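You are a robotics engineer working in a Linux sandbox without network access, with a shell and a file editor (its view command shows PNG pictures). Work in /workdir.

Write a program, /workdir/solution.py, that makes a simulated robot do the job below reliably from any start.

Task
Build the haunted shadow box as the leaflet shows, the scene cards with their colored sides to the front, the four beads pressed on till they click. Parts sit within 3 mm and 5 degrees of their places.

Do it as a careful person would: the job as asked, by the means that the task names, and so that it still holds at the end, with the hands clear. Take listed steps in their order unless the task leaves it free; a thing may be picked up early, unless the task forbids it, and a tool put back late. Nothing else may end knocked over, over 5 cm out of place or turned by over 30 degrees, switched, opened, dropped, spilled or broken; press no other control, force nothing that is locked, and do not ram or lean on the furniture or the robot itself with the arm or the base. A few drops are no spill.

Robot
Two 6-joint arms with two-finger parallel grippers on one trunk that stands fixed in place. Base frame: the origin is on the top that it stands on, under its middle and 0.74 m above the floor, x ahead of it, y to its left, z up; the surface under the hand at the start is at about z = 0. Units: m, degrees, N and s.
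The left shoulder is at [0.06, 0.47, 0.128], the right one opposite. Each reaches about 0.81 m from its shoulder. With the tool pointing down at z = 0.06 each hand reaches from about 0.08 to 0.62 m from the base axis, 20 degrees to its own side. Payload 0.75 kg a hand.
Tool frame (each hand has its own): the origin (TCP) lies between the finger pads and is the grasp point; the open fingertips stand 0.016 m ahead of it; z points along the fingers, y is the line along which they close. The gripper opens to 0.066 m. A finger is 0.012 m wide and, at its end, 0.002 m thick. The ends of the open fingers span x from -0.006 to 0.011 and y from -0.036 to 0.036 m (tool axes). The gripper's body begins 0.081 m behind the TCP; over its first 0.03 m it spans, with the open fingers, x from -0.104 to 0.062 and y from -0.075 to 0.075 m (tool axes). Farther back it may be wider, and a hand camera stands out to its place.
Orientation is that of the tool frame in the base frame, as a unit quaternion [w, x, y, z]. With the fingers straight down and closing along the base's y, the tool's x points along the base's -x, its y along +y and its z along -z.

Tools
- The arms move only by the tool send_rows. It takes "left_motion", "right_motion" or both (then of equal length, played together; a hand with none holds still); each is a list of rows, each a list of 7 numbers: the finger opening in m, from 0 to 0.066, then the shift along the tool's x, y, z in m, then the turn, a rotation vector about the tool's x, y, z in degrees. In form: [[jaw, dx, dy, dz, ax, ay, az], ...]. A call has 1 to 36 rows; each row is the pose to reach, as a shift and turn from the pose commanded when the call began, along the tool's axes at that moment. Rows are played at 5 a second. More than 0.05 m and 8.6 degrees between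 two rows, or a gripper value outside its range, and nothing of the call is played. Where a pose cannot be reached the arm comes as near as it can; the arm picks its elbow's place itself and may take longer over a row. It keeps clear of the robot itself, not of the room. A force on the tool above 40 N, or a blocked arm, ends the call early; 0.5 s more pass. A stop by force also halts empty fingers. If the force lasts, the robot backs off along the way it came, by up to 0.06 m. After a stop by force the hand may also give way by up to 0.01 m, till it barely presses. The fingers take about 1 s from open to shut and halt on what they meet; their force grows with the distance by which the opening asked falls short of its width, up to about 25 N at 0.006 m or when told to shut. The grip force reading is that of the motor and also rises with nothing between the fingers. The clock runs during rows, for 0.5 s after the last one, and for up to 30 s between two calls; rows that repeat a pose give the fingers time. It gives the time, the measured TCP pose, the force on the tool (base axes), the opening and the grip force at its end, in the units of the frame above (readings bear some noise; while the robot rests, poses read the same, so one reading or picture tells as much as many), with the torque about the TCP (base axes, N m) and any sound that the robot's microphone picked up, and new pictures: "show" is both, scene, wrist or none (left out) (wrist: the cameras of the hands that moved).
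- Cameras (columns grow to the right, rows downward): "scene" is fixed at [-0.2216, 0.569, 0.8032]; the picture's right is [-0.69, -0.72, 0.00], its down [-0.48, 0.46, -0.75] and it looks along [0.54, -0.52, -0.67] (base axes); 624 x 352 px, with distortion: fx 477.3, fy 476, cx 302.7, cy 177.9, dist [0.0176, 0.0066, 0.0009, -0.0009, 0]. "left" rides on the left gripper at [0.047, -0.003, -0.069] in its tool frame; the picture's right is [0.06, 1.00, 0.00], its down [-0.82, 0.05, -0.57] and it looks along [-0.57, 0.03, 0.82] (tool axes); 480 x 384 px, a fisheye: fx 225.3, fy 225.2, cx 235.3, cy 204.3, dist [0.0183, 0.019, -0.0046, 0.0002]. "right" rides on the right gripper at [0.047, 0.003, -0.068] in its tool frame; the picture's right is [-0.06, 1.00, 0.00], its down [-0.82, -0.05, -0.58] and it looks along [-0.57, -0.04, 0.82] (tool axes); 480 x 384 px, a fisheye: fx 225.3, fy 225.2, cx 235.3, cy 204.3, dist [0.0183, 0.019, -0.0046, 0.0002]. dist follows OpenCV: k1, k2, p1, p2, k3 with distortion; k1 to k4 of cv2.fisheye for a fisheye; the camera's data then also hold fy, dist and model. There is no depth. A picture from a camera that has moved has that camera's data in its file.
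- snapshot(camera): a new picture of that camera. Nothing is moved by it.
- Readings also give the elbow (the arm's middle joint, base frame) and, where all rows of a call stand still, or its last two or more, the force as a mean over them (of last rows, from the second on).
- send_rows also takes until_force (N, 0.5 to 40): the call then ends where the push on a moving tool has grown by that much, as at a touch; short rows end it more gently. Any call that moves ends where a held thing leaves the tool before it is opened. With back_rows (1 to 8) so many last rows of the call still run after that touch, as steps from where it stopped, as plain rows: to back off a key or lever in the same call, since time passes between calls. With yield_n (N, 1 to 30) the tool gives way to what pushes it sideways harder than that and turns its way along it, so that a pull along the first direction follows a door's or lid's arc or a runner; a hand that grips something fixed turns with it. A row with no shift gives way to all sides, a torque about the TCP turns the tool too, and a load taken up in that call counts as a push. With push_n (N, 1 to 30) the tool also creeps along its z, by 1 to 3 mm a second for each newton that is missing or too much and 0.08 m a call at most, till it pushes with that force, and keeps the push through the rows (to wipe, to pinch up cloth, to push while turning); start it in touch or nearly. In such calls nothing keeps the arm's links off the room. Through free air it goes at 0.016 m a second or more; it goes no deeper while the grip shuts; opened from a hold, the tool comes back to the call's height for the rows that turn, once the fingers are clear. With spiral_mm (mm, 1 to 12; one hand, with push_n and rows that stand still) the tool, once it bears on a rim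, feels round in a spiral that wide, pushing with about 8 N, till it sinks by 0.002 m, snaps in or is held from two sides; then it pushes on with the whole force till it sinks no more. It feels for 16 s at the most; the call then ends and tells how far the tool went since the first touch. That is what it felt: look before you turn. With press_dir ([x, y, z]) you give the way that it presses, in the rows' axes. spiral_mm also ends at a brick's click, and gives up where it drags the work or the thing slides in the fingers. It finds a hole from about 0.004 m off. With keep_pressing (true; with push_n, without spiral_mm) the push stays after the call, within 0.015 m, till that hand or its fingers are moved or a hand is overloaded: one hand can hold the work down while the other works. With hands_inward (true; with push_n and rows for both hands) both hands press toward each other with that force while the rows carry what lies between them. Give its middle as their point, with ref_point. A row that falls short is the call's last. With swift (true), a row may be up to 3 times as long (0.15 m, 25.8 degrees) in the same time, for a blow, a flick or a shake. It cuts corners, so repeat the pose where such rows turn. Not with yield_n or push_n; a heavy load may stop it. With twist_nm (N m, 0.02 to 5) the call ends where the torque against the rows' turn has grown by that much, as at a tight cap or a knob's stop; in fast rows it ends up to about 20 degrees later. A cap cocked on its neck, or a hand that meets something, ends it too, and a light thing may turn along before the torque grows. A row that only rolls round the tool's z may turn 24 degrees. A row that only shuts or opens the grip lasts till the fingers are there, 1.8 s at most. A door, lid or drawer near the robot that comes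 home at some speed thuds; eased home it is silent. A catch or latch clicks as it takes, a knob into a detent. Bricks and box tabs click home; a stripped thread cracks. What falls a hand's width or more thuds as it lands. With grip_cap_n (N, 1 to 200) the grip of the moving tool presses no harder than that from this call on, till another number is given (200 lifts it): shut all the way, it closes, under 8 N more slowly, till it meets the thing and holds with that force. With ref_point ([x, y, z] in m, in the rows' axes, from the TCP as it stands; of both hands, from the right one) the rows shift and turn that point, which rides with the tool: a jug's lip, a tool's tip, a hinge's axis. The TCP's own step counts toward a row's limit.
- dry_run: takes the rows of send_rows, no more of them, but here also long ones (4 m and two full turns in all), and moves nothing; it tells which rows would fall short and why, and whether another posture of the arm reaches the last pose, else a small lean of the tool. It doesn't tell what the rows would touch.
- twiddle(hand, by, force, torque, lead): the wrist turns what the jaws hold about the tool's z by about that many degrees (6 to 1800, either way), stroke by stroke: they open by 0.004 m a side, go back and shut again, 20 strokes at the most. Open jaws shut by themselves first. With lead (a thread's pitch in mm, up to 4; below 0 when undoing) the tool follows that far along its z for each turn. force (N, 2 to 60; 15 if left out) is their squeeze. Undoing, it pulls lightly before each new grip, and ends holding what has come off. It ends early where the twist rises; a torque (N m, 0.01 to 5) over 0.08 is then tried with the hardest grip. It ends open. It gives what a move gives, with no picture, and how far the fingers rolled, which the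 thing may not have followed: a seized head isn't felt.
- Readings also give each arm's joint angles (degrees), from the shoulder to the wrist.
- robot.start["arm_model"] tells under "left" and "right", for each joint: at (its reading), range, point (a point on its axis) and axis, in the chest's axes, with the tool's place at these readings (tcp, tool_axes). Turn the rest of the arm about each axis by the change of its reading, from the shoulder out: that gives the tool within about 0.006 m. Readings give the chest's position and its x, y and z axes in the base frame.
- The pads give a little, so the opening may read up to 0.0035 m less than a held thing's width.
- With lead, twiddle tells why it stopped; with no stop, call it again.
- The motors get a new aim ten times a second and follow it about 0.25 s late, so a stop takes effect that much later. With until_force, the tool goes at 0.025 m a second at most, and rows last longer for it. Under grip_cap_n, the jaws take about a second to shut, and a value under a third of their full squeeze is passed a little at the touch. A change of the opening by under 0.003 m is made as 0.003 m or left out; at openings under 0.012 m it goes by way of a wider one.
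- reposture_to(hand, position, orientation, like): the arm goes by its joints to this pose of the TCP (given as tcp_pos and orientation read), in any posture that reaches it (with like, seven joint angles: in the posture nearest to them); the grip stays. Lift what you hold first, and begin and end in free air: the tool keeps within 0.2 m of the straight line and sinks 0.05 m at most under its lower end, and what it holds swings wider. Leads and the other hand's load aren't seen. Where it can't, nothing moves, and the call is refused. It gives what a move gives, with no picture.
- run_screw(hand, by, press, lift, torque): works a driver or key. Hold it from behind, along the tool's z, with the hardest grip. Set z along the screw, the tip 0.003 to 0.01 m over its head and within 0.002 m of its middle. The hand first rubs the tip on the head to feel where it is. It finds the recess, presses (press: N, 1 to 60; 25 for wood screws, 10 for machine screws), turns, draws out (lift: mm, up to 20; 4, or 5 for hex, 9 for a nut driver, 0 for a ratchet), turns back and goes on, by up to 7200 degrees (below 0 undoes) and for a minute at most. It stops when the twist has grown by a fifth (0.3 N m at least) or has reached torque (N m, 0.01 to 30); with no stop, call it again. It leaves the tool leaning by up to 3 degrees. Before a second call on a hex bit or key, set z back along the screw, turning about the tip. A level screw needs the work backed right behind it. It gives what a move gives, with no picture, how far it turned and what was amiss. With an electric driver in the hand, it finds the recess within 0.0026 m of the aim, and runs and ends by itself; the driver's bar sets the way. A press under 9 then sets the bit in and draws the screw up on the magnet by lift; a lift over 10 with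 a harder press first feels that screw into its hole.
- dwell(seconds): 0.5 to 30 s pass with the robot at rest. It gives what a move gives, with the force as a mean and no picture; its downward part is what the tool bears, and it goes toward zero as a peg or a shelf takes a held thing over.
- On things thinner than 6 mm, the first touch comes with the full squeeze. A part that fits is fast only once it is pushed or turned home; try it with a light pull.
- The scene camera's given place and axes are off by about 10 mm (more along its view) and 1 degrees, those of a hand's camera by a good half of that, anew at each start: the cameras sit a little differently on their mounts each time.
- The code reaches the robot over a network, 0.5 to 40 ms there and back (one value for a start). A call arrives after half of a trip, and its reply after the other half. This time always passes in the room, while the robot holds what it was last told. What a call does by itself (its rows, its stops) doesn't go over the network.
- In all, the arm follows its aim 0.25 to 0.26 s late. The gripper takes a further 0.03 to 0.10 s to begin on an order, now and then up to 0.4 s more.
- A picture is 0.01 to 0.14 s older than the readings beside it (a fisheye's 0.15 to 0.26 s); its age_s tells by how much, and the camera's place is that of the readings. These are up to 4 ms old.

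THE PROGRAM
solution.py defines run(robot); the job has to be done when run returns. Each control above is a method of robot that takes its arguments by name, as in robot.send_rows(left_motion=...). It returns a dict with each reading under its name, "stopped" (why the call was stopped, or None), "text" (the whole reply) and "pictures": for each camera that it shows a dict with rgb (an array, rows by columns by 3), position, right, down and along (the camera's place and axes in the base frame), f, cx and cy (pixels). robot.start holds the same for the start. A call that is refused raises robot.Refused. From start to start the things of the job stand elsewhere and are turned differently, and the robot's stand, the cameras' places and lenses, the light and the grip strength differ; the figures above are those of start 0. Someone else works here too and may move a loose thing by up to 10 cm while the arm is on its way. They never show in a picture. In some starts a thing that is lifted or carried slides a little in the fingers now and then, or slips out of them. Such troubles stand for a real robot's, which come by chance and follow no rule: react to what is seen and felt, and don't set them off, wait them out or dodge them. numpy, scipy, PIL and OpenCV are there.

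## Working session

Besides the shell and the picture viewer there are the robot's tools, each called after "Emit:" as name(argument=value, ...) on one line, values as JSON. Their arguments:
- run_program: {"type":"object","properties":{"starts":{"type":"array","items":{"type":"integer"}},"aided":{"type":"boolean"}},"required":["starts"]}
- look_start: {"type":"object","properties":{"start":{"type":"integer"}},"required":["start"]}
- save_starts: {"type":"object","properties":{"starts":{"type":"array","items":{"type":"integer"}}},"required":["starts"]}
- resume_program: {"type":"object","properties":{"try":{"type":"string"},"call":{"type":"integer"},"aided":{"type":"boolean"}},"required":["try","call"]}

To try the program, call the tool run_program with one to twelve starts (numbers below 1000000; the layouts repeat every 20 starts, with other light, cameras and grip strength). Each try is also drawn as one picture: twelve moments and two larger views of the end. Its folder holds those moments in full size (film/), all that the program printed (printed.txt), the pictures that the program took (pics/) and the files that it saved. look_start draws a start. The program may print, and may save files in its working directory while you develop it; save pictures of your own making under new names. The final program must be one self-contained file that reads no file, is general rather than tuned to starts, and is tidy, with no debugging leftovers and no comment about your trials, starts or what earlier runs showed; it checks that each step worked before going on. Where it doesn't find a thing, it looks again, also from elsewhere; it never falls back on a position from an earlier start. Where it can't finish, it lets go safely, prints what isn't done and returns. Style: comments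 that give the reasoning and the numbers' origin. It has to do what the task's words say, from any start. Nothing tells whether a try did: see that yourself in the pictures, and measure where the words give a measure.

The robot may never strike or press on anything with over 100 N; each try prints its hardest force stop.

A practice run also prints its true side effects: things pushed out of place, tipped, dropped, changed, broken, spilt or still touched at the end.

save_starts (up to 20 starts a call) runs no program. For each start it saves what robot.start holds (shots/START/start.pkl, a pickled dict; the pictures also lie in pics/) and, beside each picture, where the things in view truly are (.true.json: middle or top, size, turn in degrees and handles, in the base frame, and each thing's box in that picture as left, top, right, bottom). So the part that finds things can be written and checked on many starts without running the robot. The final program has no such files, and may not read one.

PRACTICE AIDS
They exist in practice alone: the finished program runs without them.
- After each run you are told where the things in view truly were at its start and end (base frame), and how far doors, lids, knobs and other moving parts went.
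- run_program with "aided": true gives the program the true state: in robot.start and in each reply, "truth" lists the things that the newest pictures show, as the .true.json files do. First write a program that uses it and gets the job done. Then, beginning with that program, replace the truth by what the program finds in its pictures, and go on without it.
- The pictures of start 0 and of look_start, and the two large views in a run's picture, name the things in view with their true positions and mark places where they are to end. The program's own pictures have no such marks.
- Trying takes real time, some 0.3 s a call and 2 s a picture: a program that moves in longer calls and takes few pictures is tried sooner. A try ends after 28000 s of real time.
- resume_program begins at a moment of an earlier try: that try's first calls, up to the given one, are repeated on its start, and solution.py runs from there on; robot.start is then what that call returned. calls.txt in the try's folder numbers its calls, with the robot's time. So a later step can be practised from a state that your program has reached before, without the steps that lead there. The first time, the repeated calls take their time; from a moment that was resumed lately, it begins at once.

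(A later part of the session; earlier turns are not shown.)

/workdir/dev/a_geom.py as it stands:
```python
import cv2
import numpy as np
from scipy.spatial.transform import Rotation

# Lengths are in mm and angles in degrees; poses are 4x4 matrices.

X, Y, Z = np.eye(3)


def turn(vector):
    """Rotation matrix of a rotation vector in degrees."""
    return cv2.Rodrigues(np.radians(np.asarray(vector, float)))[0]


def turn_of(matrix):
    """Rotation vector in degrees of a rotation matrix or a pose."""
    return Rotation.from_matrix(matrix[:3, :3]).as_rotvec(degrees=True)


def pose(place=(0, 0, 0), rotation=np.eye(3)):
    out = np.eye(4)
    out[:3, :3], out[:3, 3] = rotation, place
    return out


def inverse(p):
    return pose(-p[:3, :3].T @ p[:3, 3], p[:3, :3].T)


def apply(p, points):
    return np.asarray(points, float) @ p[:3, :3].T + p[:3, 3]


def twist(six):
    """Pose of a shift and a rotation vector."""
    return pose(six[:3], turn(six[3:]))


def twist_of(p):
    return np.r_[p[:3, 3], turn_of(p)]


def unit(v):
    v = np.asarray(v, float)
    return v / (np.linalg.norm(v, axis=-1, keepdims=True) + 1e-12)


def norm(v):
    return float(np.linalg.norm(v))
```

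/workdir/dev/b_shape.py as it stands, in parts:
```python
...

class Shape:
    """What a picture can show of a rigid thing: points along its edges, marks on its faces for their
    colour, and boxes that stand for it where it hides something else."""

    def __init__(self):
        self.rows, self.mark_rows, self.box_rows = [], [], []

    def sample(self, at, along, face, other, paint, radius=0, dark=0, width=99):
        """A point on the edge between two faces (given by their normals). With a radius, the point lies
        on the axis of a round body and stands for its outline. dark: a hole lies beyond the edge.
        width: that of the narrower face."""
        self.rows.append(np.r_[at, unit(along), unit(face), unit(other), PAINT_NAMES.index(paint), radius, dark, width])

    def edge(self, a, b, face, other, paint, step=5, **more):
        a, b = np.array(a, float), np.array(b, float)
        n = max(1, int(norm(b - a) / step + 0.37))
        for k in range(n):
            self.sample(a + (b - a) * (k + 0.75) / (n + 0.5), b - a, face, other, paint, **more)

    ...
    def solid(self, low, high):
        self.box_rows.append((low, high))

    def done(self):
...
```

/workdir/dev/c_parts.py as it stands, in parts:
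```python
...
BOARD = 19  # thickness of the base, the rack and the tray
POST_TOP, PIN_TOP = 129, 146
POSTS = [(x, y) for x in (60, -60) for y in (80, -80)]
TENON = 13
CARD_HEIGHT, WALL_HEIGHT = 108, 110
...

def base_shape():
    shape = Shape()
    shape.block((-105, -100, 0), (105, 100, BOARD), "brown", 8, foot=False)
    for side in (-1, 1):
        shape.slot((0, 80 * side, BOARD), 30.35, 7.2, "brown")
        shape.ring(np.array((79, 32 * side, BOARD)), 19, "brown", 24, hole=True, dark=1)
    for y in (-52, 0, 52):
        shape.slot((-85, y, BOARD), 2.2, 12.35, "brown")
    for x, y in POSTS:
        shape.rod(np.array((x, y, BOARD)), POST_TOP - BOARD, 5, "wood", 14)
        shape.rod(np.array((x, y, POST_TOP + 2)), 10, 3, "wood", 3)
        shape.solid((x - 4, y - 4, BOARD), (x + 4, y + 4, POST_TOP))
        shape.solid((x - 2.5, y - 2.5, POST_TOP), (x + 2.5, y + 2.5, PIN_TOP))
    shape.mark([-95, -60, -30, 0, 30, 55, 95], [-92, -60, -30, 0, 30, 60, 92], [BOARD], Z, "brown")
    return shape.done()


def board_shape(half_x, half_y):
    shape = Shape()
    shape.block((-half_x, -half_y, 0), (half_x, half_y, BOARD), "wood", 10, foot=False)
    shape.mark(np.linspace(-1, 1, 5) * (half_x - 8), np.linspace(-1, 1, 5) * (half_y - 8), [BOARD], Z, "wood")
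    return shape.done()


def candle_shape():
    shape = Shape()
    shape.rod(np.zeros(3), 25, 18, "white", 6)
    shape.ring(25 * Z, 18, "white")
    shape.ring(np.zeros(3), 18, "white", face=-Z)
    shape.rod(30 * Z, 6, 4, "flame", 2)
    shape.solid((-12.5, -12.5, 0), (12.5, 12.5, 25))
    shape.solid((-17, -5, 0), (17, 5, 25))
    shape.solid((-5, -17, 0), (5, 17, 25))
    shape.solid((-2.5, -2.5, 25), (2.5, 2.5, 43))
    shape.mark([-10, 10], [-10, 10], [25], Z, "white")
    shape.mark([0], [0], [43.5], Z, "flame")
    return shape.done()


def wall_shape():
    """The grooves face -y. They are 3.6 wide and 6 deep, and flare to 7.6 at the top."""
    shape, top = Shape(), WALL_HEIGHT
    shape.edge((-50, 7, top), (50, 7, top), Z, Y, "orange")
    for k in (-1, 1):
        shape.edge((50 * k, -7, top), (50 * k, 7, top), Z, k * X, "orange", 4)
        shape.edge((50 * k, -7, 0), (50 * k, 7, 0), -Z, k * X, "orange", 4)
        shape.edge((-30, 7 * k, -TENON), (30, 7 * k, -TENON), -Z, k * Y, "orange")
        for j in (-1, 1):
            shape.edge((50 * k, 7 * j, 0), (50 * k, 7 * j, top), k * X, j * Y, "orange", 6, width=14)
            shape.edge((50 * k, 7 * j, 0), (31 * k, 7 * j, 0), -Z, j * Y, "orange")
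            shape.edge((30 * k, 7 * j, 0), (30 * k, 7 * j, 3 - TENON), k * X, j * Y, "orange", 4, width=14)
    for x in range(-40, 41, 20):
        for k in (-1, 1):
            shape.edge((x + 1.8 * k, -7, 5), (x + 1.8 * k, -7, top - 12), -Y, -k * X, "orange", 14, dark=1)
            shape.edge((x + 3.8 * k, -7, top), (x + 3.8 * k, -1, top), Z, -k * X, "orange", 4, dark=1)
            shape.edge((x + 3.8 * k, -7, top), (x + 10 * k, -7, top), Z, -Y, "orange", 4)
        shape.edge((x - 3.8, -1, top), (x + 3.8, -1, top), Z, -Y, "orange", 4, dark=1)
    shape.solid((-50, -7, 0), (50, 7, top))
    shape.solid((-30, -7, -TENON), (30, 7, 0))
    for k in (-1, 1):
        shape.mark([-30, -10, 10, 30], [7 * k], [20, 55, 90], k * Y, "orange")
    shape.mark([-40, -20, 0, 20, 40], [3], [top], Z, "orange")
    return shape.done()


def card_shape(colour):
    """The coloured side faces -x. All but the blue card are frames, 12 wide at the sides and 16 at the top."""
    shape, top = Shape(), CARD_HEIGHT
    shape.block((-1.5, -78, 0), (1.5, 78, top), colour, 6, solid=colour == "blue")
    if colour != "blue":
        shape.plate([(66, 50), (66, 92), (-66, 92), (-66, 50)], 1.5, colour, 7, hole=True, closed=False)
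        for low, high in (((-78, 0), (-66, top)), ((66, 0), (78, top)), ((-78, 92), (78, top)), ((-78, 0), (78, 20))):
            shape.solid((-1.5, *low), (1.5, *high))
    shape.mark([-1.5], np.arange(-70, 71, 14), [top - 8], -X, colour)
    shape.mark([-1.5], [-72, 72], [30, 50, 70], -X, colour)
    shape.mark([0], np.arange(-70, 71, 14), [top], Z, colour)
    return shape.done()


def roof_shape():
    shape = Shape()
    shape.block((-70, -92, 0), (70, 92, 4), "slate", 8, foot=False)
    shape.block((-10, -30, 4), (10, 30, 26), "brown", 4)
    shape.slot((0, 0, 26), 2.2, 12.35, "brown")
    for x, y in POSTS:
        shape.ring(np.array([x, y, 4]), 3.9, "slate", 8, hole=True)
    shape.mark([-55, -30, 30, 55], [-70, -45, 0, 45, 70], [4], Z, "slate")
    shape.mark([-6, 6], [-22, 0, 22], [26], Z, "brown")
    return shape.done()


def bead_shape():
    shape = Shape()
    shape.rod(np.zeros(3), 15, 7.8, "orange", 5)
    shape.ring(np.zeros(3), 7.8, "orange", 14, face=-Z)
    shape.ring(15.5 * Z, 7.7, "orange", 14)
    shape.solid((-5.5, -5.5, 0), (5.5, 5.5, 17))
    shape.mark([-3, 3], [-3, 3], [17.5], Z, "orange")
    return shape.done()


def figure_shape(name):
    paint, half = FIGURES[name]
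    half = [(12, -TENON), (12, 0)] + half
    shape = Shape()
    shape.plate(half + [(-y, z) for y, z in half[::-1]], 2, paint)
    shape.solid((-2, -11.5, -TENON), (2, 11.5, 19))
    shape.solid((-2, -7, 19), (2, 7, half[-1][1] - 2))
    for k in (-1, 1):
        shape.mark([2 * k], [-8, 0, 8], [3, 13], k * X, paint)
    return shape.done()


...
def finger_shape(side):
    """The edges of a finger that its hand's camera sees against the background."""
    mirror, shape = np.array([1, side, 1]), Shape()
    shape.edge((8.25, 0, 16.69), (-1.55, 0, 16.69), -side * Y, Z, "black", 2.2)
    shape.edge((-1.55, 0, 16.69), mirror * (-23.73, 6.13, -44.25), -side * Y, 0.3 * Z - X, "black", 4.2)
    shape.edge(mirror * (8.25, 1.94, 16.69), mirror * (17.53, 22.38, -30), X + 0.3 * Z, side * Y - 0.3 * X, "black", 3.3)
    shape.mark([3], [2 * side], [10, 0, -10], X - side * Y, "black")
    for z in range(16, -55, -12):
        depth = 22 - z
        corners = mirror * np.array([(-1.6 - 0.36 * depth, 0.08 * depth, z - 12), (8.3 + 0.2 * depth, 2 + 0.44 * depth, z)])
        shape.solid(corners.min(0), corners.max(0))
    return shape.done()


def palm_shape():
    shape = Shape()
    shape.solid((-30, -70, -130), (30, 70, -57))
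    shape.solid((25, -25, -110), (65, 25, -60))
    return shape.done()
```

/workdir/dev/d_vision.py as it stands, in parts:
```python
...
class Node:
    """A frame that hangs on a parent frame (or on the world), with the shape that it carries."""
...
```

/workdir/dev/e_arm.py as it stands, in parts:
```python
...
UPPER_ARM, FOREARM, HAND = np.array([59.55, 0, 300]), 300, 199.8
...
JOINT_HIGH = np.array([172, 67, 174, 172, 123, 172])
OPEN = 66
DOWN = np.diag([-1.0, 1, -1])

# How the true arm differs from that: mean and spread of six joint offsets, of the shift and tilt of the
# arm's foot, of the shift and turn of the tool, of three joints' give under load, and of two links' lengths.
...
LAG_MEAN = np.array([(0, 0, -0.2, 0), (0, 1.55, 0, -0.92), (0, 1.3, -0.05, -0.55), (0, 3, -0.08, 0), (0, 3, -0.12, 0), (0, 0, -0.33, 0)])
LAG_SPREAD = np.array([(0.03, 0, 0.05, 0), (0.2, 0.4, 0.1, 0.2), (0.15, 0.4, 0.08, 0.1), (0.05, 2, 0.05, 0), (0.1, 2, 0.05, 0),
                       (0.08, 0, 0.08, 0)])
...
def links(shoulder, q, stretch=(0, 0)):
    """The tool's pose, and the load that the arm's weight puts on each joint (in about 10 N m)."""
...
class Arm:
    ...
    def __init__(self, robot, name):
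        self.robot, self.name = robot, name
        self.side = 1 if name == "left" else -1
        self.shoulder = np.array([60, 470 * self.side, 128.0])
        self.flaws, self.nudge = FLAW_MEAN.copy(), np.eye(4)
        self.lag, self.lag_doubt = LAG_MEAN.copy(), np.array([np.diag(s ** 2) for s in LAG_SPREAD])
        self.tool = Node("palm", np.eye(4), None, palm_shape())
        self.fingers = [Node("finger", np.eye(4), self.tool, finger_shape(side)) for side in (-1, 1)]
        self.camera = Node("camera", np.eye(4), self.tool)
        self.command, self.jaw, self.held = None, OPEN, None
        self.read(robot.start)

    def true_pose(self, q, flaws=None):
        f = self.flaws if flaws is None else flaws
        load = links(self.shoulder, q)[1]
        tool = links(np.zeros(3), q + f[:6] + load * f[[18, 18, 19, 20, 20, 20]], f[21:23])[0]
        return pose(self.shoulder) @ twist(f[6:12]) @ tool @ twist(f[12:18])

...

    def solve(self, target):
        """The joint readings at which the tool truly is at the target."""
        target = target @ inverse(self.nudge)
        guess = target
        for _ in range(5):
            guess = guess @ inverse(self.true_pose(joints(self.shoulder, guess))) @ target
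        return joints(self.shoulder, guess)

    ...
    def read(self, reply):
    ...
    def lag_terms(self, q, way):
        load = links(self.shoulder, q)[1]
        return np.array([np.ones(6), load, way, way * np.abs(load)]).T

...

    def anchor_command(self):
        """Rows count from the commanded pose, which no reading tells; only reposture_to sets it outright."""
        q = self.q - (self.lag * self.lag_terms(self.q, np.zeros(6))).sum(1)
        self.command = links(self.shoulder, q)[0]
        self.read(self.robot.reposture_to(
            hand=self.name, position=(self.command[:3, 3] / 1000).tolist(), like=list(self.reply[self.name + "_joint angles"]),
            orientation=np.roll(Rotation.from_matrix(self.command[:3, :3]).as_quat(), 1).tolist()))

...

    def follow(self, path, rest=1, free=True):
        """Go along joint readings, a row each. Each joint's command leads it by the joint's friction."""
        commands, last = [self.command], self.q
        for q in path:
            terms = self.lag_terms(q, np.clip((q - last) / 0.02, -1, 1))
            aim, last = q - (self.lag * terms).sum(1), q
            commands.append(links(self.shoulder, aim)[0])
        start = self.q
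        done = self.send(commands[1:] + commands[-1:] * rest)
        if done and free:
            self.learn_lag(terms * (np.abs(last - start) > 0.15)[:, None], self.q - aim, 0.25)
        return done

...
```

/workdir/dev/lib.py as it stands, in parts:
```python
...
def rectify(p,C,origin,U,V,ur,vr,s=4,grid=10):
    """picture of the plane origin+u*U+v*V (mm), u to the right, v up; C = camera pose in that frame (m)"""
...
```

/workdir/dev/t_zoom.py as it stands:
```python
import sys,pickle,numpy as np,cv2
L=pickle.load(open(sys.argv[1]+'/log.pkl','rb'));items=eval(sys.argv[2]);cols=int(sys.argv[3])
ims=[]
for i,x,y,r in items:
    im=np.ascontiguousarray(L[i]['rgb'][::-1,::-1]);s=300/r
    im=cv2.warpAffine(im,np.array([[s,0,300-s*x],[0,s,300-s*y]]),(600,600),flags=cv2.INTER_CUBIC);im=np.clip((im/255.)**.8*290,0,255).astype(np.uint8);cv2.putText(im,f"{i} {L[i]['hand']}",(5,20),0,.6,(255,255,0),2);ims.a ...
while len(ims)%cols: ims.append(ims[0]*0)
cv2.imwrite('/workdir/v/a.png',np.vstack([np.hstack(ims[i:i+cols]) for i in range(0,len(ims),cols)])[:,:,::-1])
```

View /workdir/v/a.png

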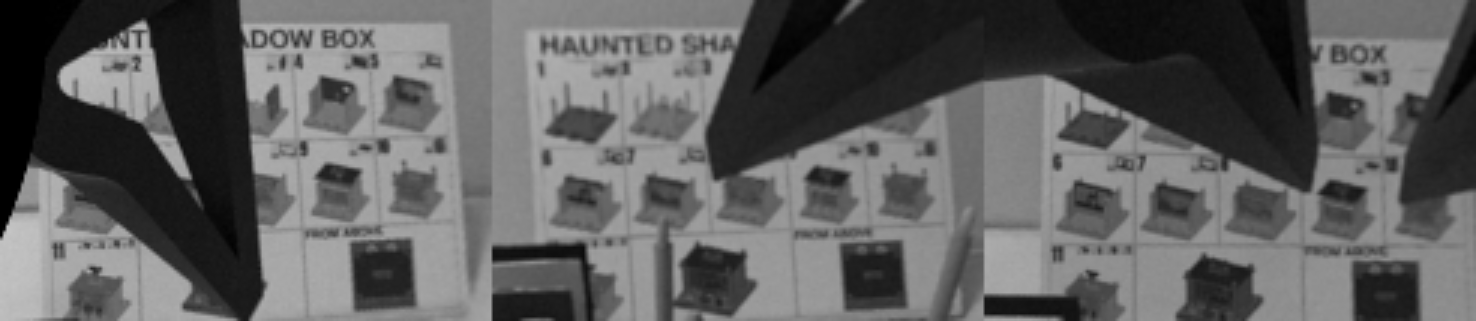

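```bash
cd /workdir/dev; python3 -c "
import json,glob,collections
d=collections.defaultdict(list)
for s in range(20):
  for t in json.load(open(glob.glob(f'../shots/{s}/**/*scene.true.json',recursive=True)[0]))['things']: d[t['name']].append(t['size']+t['foot_top_z']+[t['centre'][2]])
import numpy as np
for k,v in d.items(): print(k,(np.array(v).mean(0)*1000).round(1),len(v))
"; python3 t_zoom.py ../runs/010_start0 "[(39,165,195,35),(41,240,200,200),(43,240,200,200),(45,240,200,200),(47,240,200,200),(49,240,200,200)]" 3
```

```text
shadow box base [200. 210. 146.   0. 146.  73.] 20
grooved wall [ 14. 100. 124.   6. 129.  67.] 40
white scene card [156.   3. 108.   5. 113.  59.] 20
green scene card [156.   3. 108.   5. 113.  59.] 20
black scene card [156.   3. 108.   5. 113.  59.] 20
purple scene card [156.   3. 108.   5. 113.  59.] 20
blue scene card [156.   3. 108.   5. 113.  59.] 20
battery candle [36. 36. 44. 19. 63. 41.] 40
shadow box roof [184. 140.  26.  19.  45.  32.] 20
ghost figure [39.  4. 54.  6. 59. 32.] 20
pumpkin figure [39.  4. 48.  6. 54. 30.] 20
cat figure [30.  4. 58.  6. 63. 34.] 20
bat figure [58.  4. 42.  6. 48. 27.] 20
cap bead [16. 16. 18. 19. 38. 28.] 20
```

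View /workdir/v/a.png

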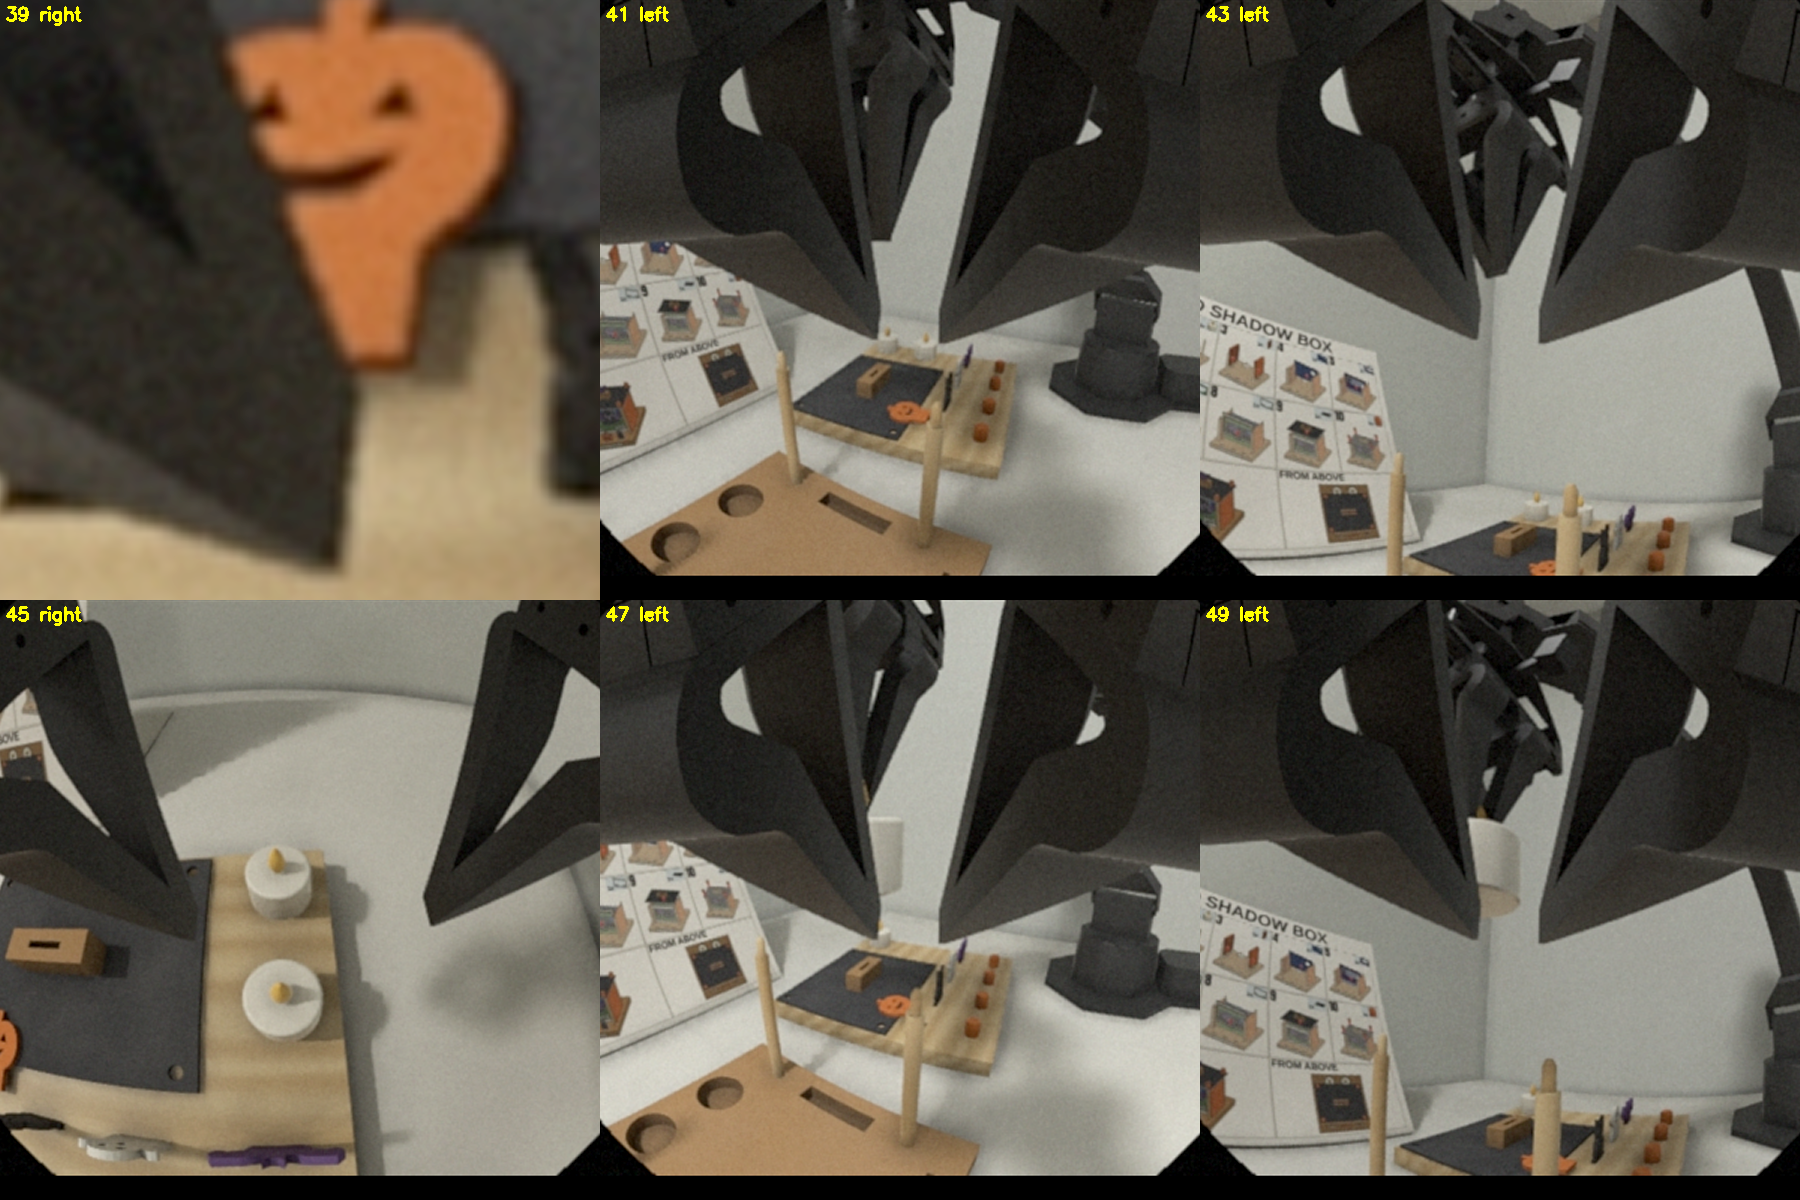

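```bash
cd /workdir/dev; cat > t_pump.py <<'E'
import pickle,lib,cv2
from f_world import *
L=pickle.load(open('../runs/010_start0/log.pkl','rb'))
def rect(i,z):
    p=L[i];T=[m for n,m in p['poses'] if n=='tray'][0];C=inverse(T)@p['cam'];C[:3,3]/=1000
    return lib.rectify(p,C,(0,0,z),-Y,X,(-140,-50),(-60,30),s=7.0)
ims=[rect(i,25) for i in (39,41,47)]
cv2.imwrite('/workdir/v/a.png',np.hstack(ims)[:,:,::-1])
E
python3 t_pump.py
```

```text
(no output)
```

View /workdir/v/a.png

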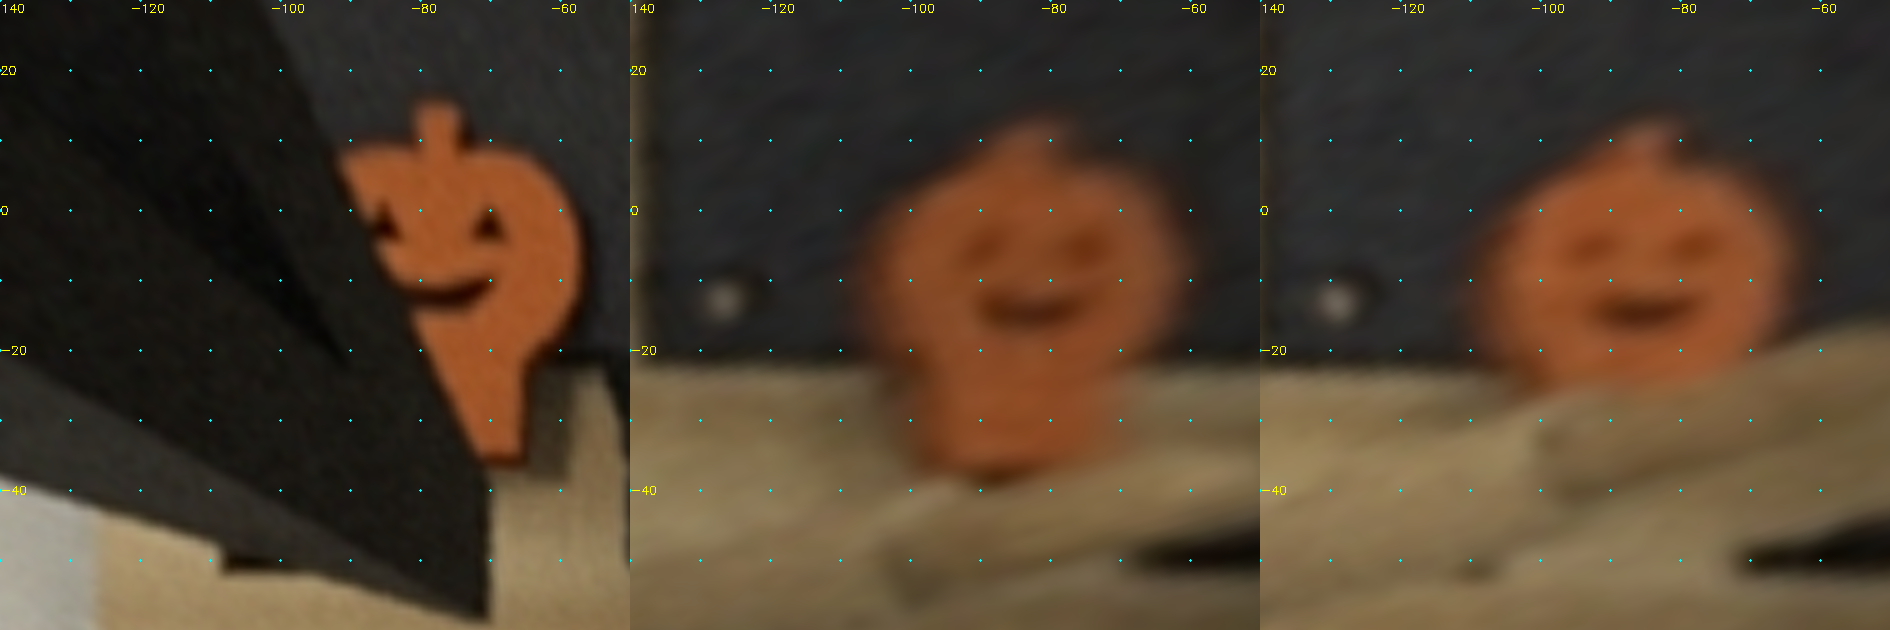

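```bash
cd /workdir/dev; python3 - <<'E'
import re
s=open('b_shape.py').read()
s=s.replace('''class Shape:
    """What a picture can show of a rigid thing: points along its edges, marks on its faces for their
    colour, and boxes that stand for it where it hides something else."""

    def __init__(self):
        self.rows, self.mark_rows, self.box_rows = [], [], []
''','''def box(low, high, far_low=None, far_high=None):
    """The eight corners of a box, or of a frustum whose upper end has other x and y bounds."""
    ends = ((low, high, low[2]), (far_low or low, far_high or high, high[2]))
    return np.array([(x, y, z) for a, b, z in ends for y in (a[1], b[1]) for x in (a[0], b[0])], float)


class Hulls:
    """Convex bodies with eight corners each, for keeping the arms clear of things."""

    FACES = np.array([(0, 1, 3, 2), (4, 5, 7, 6), (0, 1, 5, 4), (2, 3, 7, 6), (0, 2, 6, 4), (1, 3, 7, 5)])

    def __init__(self, corners, normals=None):
        self.corners, self.normals = np.array(corners, float).reshape(-1, 8, 3), normals
        if normals is None:
            a, b, c, d = np.moveaxis(self.corners[:, self.FACES], 2, 0)
            normals = unit(np.cross(c - a, d - b))
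            self.normals = normals * np.sign((normals * (a - self.corners.mean(1, keepdims=True))).sum(2, keepdims=True))
        self.levels = (self.normals @ self.corners.transpose(0, 2, 1)).max(2)

    def moved(self, p):
        return Hulls(apply(p, self.corners), self.normals @ p[:3, :3].T)

    @staticmethod
    def join(sets):
        return Hulls(np.vstack([h.corners for h in sets]), np.vstack([h.normals for h in sets]))

    def beyond(self, other):
        heights = other.corners.transpose(1, 0, 2) @ self.normals.transpose(1, 0, 2).reshape(-1, 3).T
        return (heights.min(0).reshape(len(other.corners), 6, -1) - self.levels.T).max(1)

    def gap(self, other):
        """The least distance to the others, or less: each pair is parted by the best of its faces."""
        return np.maximum(self.beyond(other), other.beyond(self).T).min()


class Shape:
    """What a picture can show of a rigid thing: points along its edges, marks on its faces for their
    colour, and boxes that stand for it where it hides something else. Its hulls enclose it."""

    def __init__(self, *hulls):
        self.rows, self.mark_rows, self.box_rows, self.hulls = [], [], [], Hulls(hulls)
''')
open('b_shape.py','w').write(s)
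s=open('c_parts.py').read()
s=s.replace('''def base_shape():
    shape = Shape()
''','''def base_shape():
    shape = Shape(box((-105, -100, 0), (105, 100, BOARD)), *(box((x - 5, y - 5, 0), (x + 5, y + 5, POST_TOP)) for x, y in POSTS),
                  *(box((x - 3, y - 3, POST_TOP), (x + 3, y + 3, PIN_TOP)) for x, y in POSTS))
''')
s=s.replace('''def board_shape(half_x, half_y):
    shape = Shape()''','''def board_shape(half_x, half_y):
    shape = Shape(box((-half_x, -half_y, 0), (half_x, half_y, BOARD)))''')
s=s.replace('''def candle_shape():
    shape = Shape()''','''def candle_shape():
    shape = Shape(box((-17, -17, 0), (17, 17, 25)), box((-4, -4, 25), (4, 4, 44)))''')
s=s.replace('''    shape, top = Shape(), WALL_HEIGHT
''','''    top = WALL_HEIGHT
    shape = Shape(box((-50, -7, 0), (50, 7, top)), box((-30, -7, -TENON), (30, 7, 0)))
''')
s=s.replace('''        shape.edge((-30, 7 * k, -TENON), (30, 7 * k, -TENON), -Z, k * Y, "orange")
''','''        shape.edge((-30, 7 * k, -TENON), (30, 7 * k, -TENON), -Z, k * Y, "wood", 3)
        shape.edge((30 * k, -7, -TENON), (30 * k, 7, -TENON), -Z, k * X, "wood", 3)
''')
s=s.replace('''            shape.edge((50 * k, 7 * j, 0), (31 * k, 7 * j, 0), -Z, j * Y, "orange")
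            shape.edge((30 * k, 7 * j, 0), (30 * k, 7 * j, 3 - TENON), k * X, j * Y, "orange", 4, width=14)
''','''            shape.edge((50 * k, 7 * j, 0), (0, 7 * j, 0), -Z, j * Y, "orange")
            shape.edge((30 * k, 7 * j, 0), (30 * k, 7 * j, -TENON), k * X, j * Y, "wood", 3, width=14)
''')
s=s.replace('''    shape, top = Shape(), CARD_HEIGHT
''','''    top = CARD_HEIGHT
    shape = Shape(box((-1.5, -78, 0), (1.5, 78, top)))
''')
s=s.replace('''def roof_shape():
    shape = Shape()''','''def roof_shape():
    shape = Shape(box((-70, -92, 0), (70, 92, 4)), box((-10, -30, 4), (10, 30, 26)))''')
s=s.replace('''def bead_shape():
    shape = Shape()''','''def bead_shape():
    shape = Shape(box((-7.5, -7.5, 0), (7.5, 7.5, 18)))''')
s=s.replace('''    half = [(12, -TENON), (12, 0)] + half
    shape = Shape()
''','''    half = [(12, -TENON), (12, 0)] + half
    wide, high = np.max(half, 0)
    shape = Shape(box((-2, -wide, 0), (2, wide, high)), box((-2, -12, -TENON), (2, 12, 0)))
''')
s=s.replace('''    mirror, shape = np.array([1, side, 1]), Shape()
''','''    mirror = np.array([1, side, 1])
    shape = Shape(mirror * box((-31, 1.5, -55), (26, 33, 16.7), (-2, 0), (8.5, 2)), mirror * box((-33, 1.5, -82), (28, 33, -55)))
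''')
s=s[:s.index('def palm_shape')]+'''def palm_shape():
    """The rail of the fingers, the camera on +x, the bracket on -x and the wrist."""
    shape = Shape(box((-22, -76, -110), (22, 76, -80)), box((22, -10, -98), (62, 10, -74)),
                  box((-112, -24, -146), (-55, 24, -95)), box((-55, -22, -140), (22, 22, -110)), box((-36, -36, -232), (36, 36, -140)))
    for corners in shape.hulls.corners:
        shape.solid(corners.min(0), corners.max(0))
    return shape.done()


def room_hulls():
    """The table, and the pole of the scene camera, whose foot stands at the origin."""
    return Hulls([box((-500, -1000, -500), (1500, 1000, 0)), box((-50, -50, 0), (50, 50, 900))])


def leaflet_hulls(foot):
    """The leaflet leans back by 25 degrees and is 400 wide and 270 high; this allows for its turn and shift."""
    return Hulls(box((foot, -290, 0), (foot + 300, 270, 285), (foot + 115, -290), (foot + 300, 270)))
'''
open('c_parts.py','w').write(s)

s=open('e_arm.py').read()
s=s.replace('''        self.camera = Node("camera", np.eye(4), self.tool)
        self.command, self.jaw, self.held = None, OPEN, None
''','''        self.camera = Node("camera", np.eye(4), self.tool)
        self.pinch = Node("pinch", pose(PAD), self.tool)
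        self.command, self.adrift, self.jaw, self.held, self.other = None, True, OPEN, None, None
''')
s=s.replace('''DOWN = np.diag([-1.0, 1, -1])
''','''DOWN = np.diag([-1.0, 1, -1])
PAD = np.array([3.3, 0, 11.5])  # the fingers toe in, so they grip just behind their tips
''')
s=s.replace('''    def solve(self, target):
        """The joint readings at which the tool truly is at the target."""
        target = target @ inverse(self.nudge)
        guess = target
        for _ in range(5):
''','''    def solve(self, target, rounds=4):
        """The joint readings at which the tool truly is at the target."""
        target = target @ inverse(self.nudge)
        guess = target
        for _ in range(rounds):
''')
a=s.index('    def anchor_command');b=s.index('    def follow')
s=s[:a]+'''    def call(self, control, **arguments):
        """A stop makes the pose that each arm has reached its new command. False after a stop."""
        reply = getattr(self.robot, control)(**arguments)
        for arm in (self, self.other):
            arm.read(reply)
            if reply["stopped"]:
                arm.command, arm.adrift = links(arm.shoulder, arm.q)[0], True
        return not reply["stopped"]

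    def anchor_command(self):
        """Rows count from the commanded pose, which no reading tells; only reposture_to sets it outright."""
        q = self.q - (self.lag * self.lag_terms(self.q, np.zeros(6))).sum(1)
        self.command, self.adrift = links(self.shoulder, q)[0], False
        self.call("reposture_to", hand=self.name, position=(self.command[:3, 3] / 1000).tolist(),
                  orientation=np.roll(Rotation.from_matrix(self.command[:3, :3]).as_quat(), 1).tolist(),
                  like=list(self.reply[self.name + "_joint angles"]))

    def send(self, commands, **options):
        """Play commanded poses, in as many rows and calls as it takes. False if the robot stopped early."""
        poses = [self.command]
        for command in commands:
            step = twist_of(inverse(poses[-1]) @ command)
            parts = int(max(norm(step[:3]) / 48, norm(step[3:]) / 8.3)) + 1
            poses += [poses[-1] @ twist(step * k / parts) for k in range(1, parts + 1)]
        for first in range(1, len(poses), 36):
            batch = poses[first:first + 36]
            rows = [[self.jaw / 1000, *(twist_of(inverse(self.command) @ p) / [1000, 1000, 1000, 1, 1, 1]).tolist()] for p in batch]
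            self.command = batch[-1]
            if not self.call("send_rows", **{self.name + "_motion": rows}, **options):
                return False
        return True

    def hand_hulls(self, jaw):
        """The hand's bodies in the tool's frame."""
        return Hulls.join([self.tool.shape.hulls] + [finger.shape.hulls.moved(pose(side * jaw / 2 * Y))
                                                     for finger, side in zip(self.fingers, (-1, 1))])

    def body(self, q, hand):
        """The bodies of the forearm and of the hand, with what it carries, at these joint readings."""
        tool = self.true_pose(q)
        forearm = pose(tool[:3, 3] - HAND * tool[:3, 2], turn(q[0] * Z) @ turn((q[1] + q[2]) * Y))
        return Hulls.join([hand.moved(tool), FOREARM_HULL.moved(forearm)])

'''+s[b:]
s=s.replace('''OPEN = 66
''','''FOREARM_HULL = Hulls(box((-38, -38, -330), (38, 38, 30)))
OPEN = 66
''')
s=s.replace('''        if done and free:
            self.learn_lag''','''        if done and free and not self.adrift:
            self.learn_lag''')
open('e_arm.py','w').write(s)
E
python3 - <<'E'
import sys;sys.path.insert(0,'/workdir/dev')
import pickle,numpy as np
from f_world import *
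np.set_printoptions(precision=2,suppress=True,linewidth=170)
# lag statistics from clean free moves
for run in ('010_start0','010_start3','009_start0','009_start3'):
  try: M=pickle.load(open(f'/workdir/runs/{run}/moves.pkl','rb'))
  except Exception as e: print(e);continue
  for h in ('left','right'):
    ms=[m for m in M if m['hand']==h and m['free'] and m['n']<75]
    if len(ms)<5: continue
    print(run,h,len(ms))
    sh=np.array([60,470*(1 if h=='left' else -1),128.])
    for j in range(6):
        rows=[(links(sh,m['q'])[1][j],m['way'][j],m['q'][j]-m['cmd'][j]) for m in ms if abs(m['way'][j])==1 and abs(m['q'][j]-m['q0'][j])>.3]
        if len(rows)<4: continue
        l,w,e=np.array(rows).T;A=np.c_[np.ones(len(l)),l,w,w*abs(l)];pri=np.diag(1/np.maximum(LAG_SPREAD[j],1e-3)**2)*.04
        x=LAG_MEAN[j]+np.linalg.solve(A.T@A+pri,A.T@(e-A@LAG_MEAN[j]));print('  ',j,len(l),x,'res',(e-A@x).std().round(2),'load',l.min().round(2),l.max().round(2))
E
```

```text
010_start0 left 18
   0 9 [ 0.02  0.   -0.2   0.  ] res 0.11 load 0.0 0.0
   1 12 [-0.02  1.36 -0.05 -0.85] res 0.25 load 0.27 0.74
   2 11 [ 0.09  1.57 -0.21 -0.65] res 0.36 load 0.36 0.46
   4 14 [-0.01  3.24 -0.14 -0.  ] res 0.22 load -0.0 0.06
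   5 10 [ 0.06  0.   -0.23  0.  ] res 0.16 load 0.0 0.0
010_start0 right 21
   0 11 [-0.02  0.   -0.22  0.  ] res 0.45 load -0.0 -0.0
   1 12 [ 0.26 -0.1  -0.09 -0.68] res 0.68 load 0.17 0.9
   2 14 [ 0.04  1.14 -0.11 -0.58] res 0.51 load 0.36 0.46
   3 9 [ 0.01  2.86 -0.03  0.  ] res 0.21 load -0.05 0.08
   4 14 [ 0.07  3.92 -0.06  0.  ] res 0.25 load -0.06 0.06
   5 21 [-0.05  0.   -0.44  0.  ] res 0.4 load -0.0 -0.0
010_start3 left 18
   0 8 [ 0.    0.   -0.23  0.  ] res 0.1 load 0.0 0.0
   1 13 [-0.34  1.82 -0.19 -0.8 ] res 0.67 load 0.26 0.84
   2 12 [ 0.04  1.33 -0.22 -0.65] res 0.3 load 0.36 0.46
   3 4 [-0.01  2.99 -0.07  0.  ] res 0.07 load -0.0 0.03
   4 14 [ 0.23  1.52 -0.23  0.  ] res 0.81 load -0.0 0.06
   5 9 [ 0.    0.   -0.27  0.  ] res 0.17 load 0.0 0.0
010_start3 right 21
   0 11 [-0.01  0.   -0.25  0.  ] res 0.25 load 0.0 0.0
   1 12 [ 0.2   0.16 -0.12 -0.73] res 0.71 load 0.17 0.92
   2 15 [ 0.04  1.15 -0.08 -0.55] res 0.3 load 0.36 0.46
   3 8 [ 0.01  1.92 -0.06  0.  ] res 0.2 load -0.05 0.08
   4 12 [ 0.03  2.82 -0.07  0.  ] res 0.21 load -0.07 0.06
   5 21 [-0.07  0.   -0.39  0.  ] res 0.23 load 0.0 0.0
009_start0 left 17
   0 8 [ 0.01  0.   -0.21  0.  ] res 0.09 load 0.0 0.0
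   1 11 [ 0.07  1.27 -0.03 -0.9 ] res 0.2 load 0.27 0.72
   2 9 [ 0.06  1.58 -0.2  -0.63] res 0.28 load 0.37 0.46
   3 4 [-0.01  2.5  -0.09  0.  ] res 0.09 load 0.0 0.04
   4 11 [-0.03  2.67 -0.16  0.  ] res 0.23 load -0.0 0.06
   5 10 [ 0.1   0.   -0.32  0.  ] res 0.27 load 0.0 0.0
009_start0 right 17
   0 8 [ 0.01  0.   -0.2   0.  ] res 0.13 load -0.0 -0.0
   1 9 [-0.02  1.25 -0.06 -0.87] res 0.18 load 0.17 0.72
   2 11 [ 0.13  1.55 -0.17 -0.63] res 0.26 load 0.36 0.46
   3 5 [-0.    3.42 -0.09 -0.  ] res 0.13 load -0.06 -0.0
   4 11 [-0.04  2.92 -0.09  0.  ] res 0.18 load -0.0 0.05
   5 16 [ 0.01  0.   -0.31  0.  ] res 0.17 load -0.0 -0.0
```

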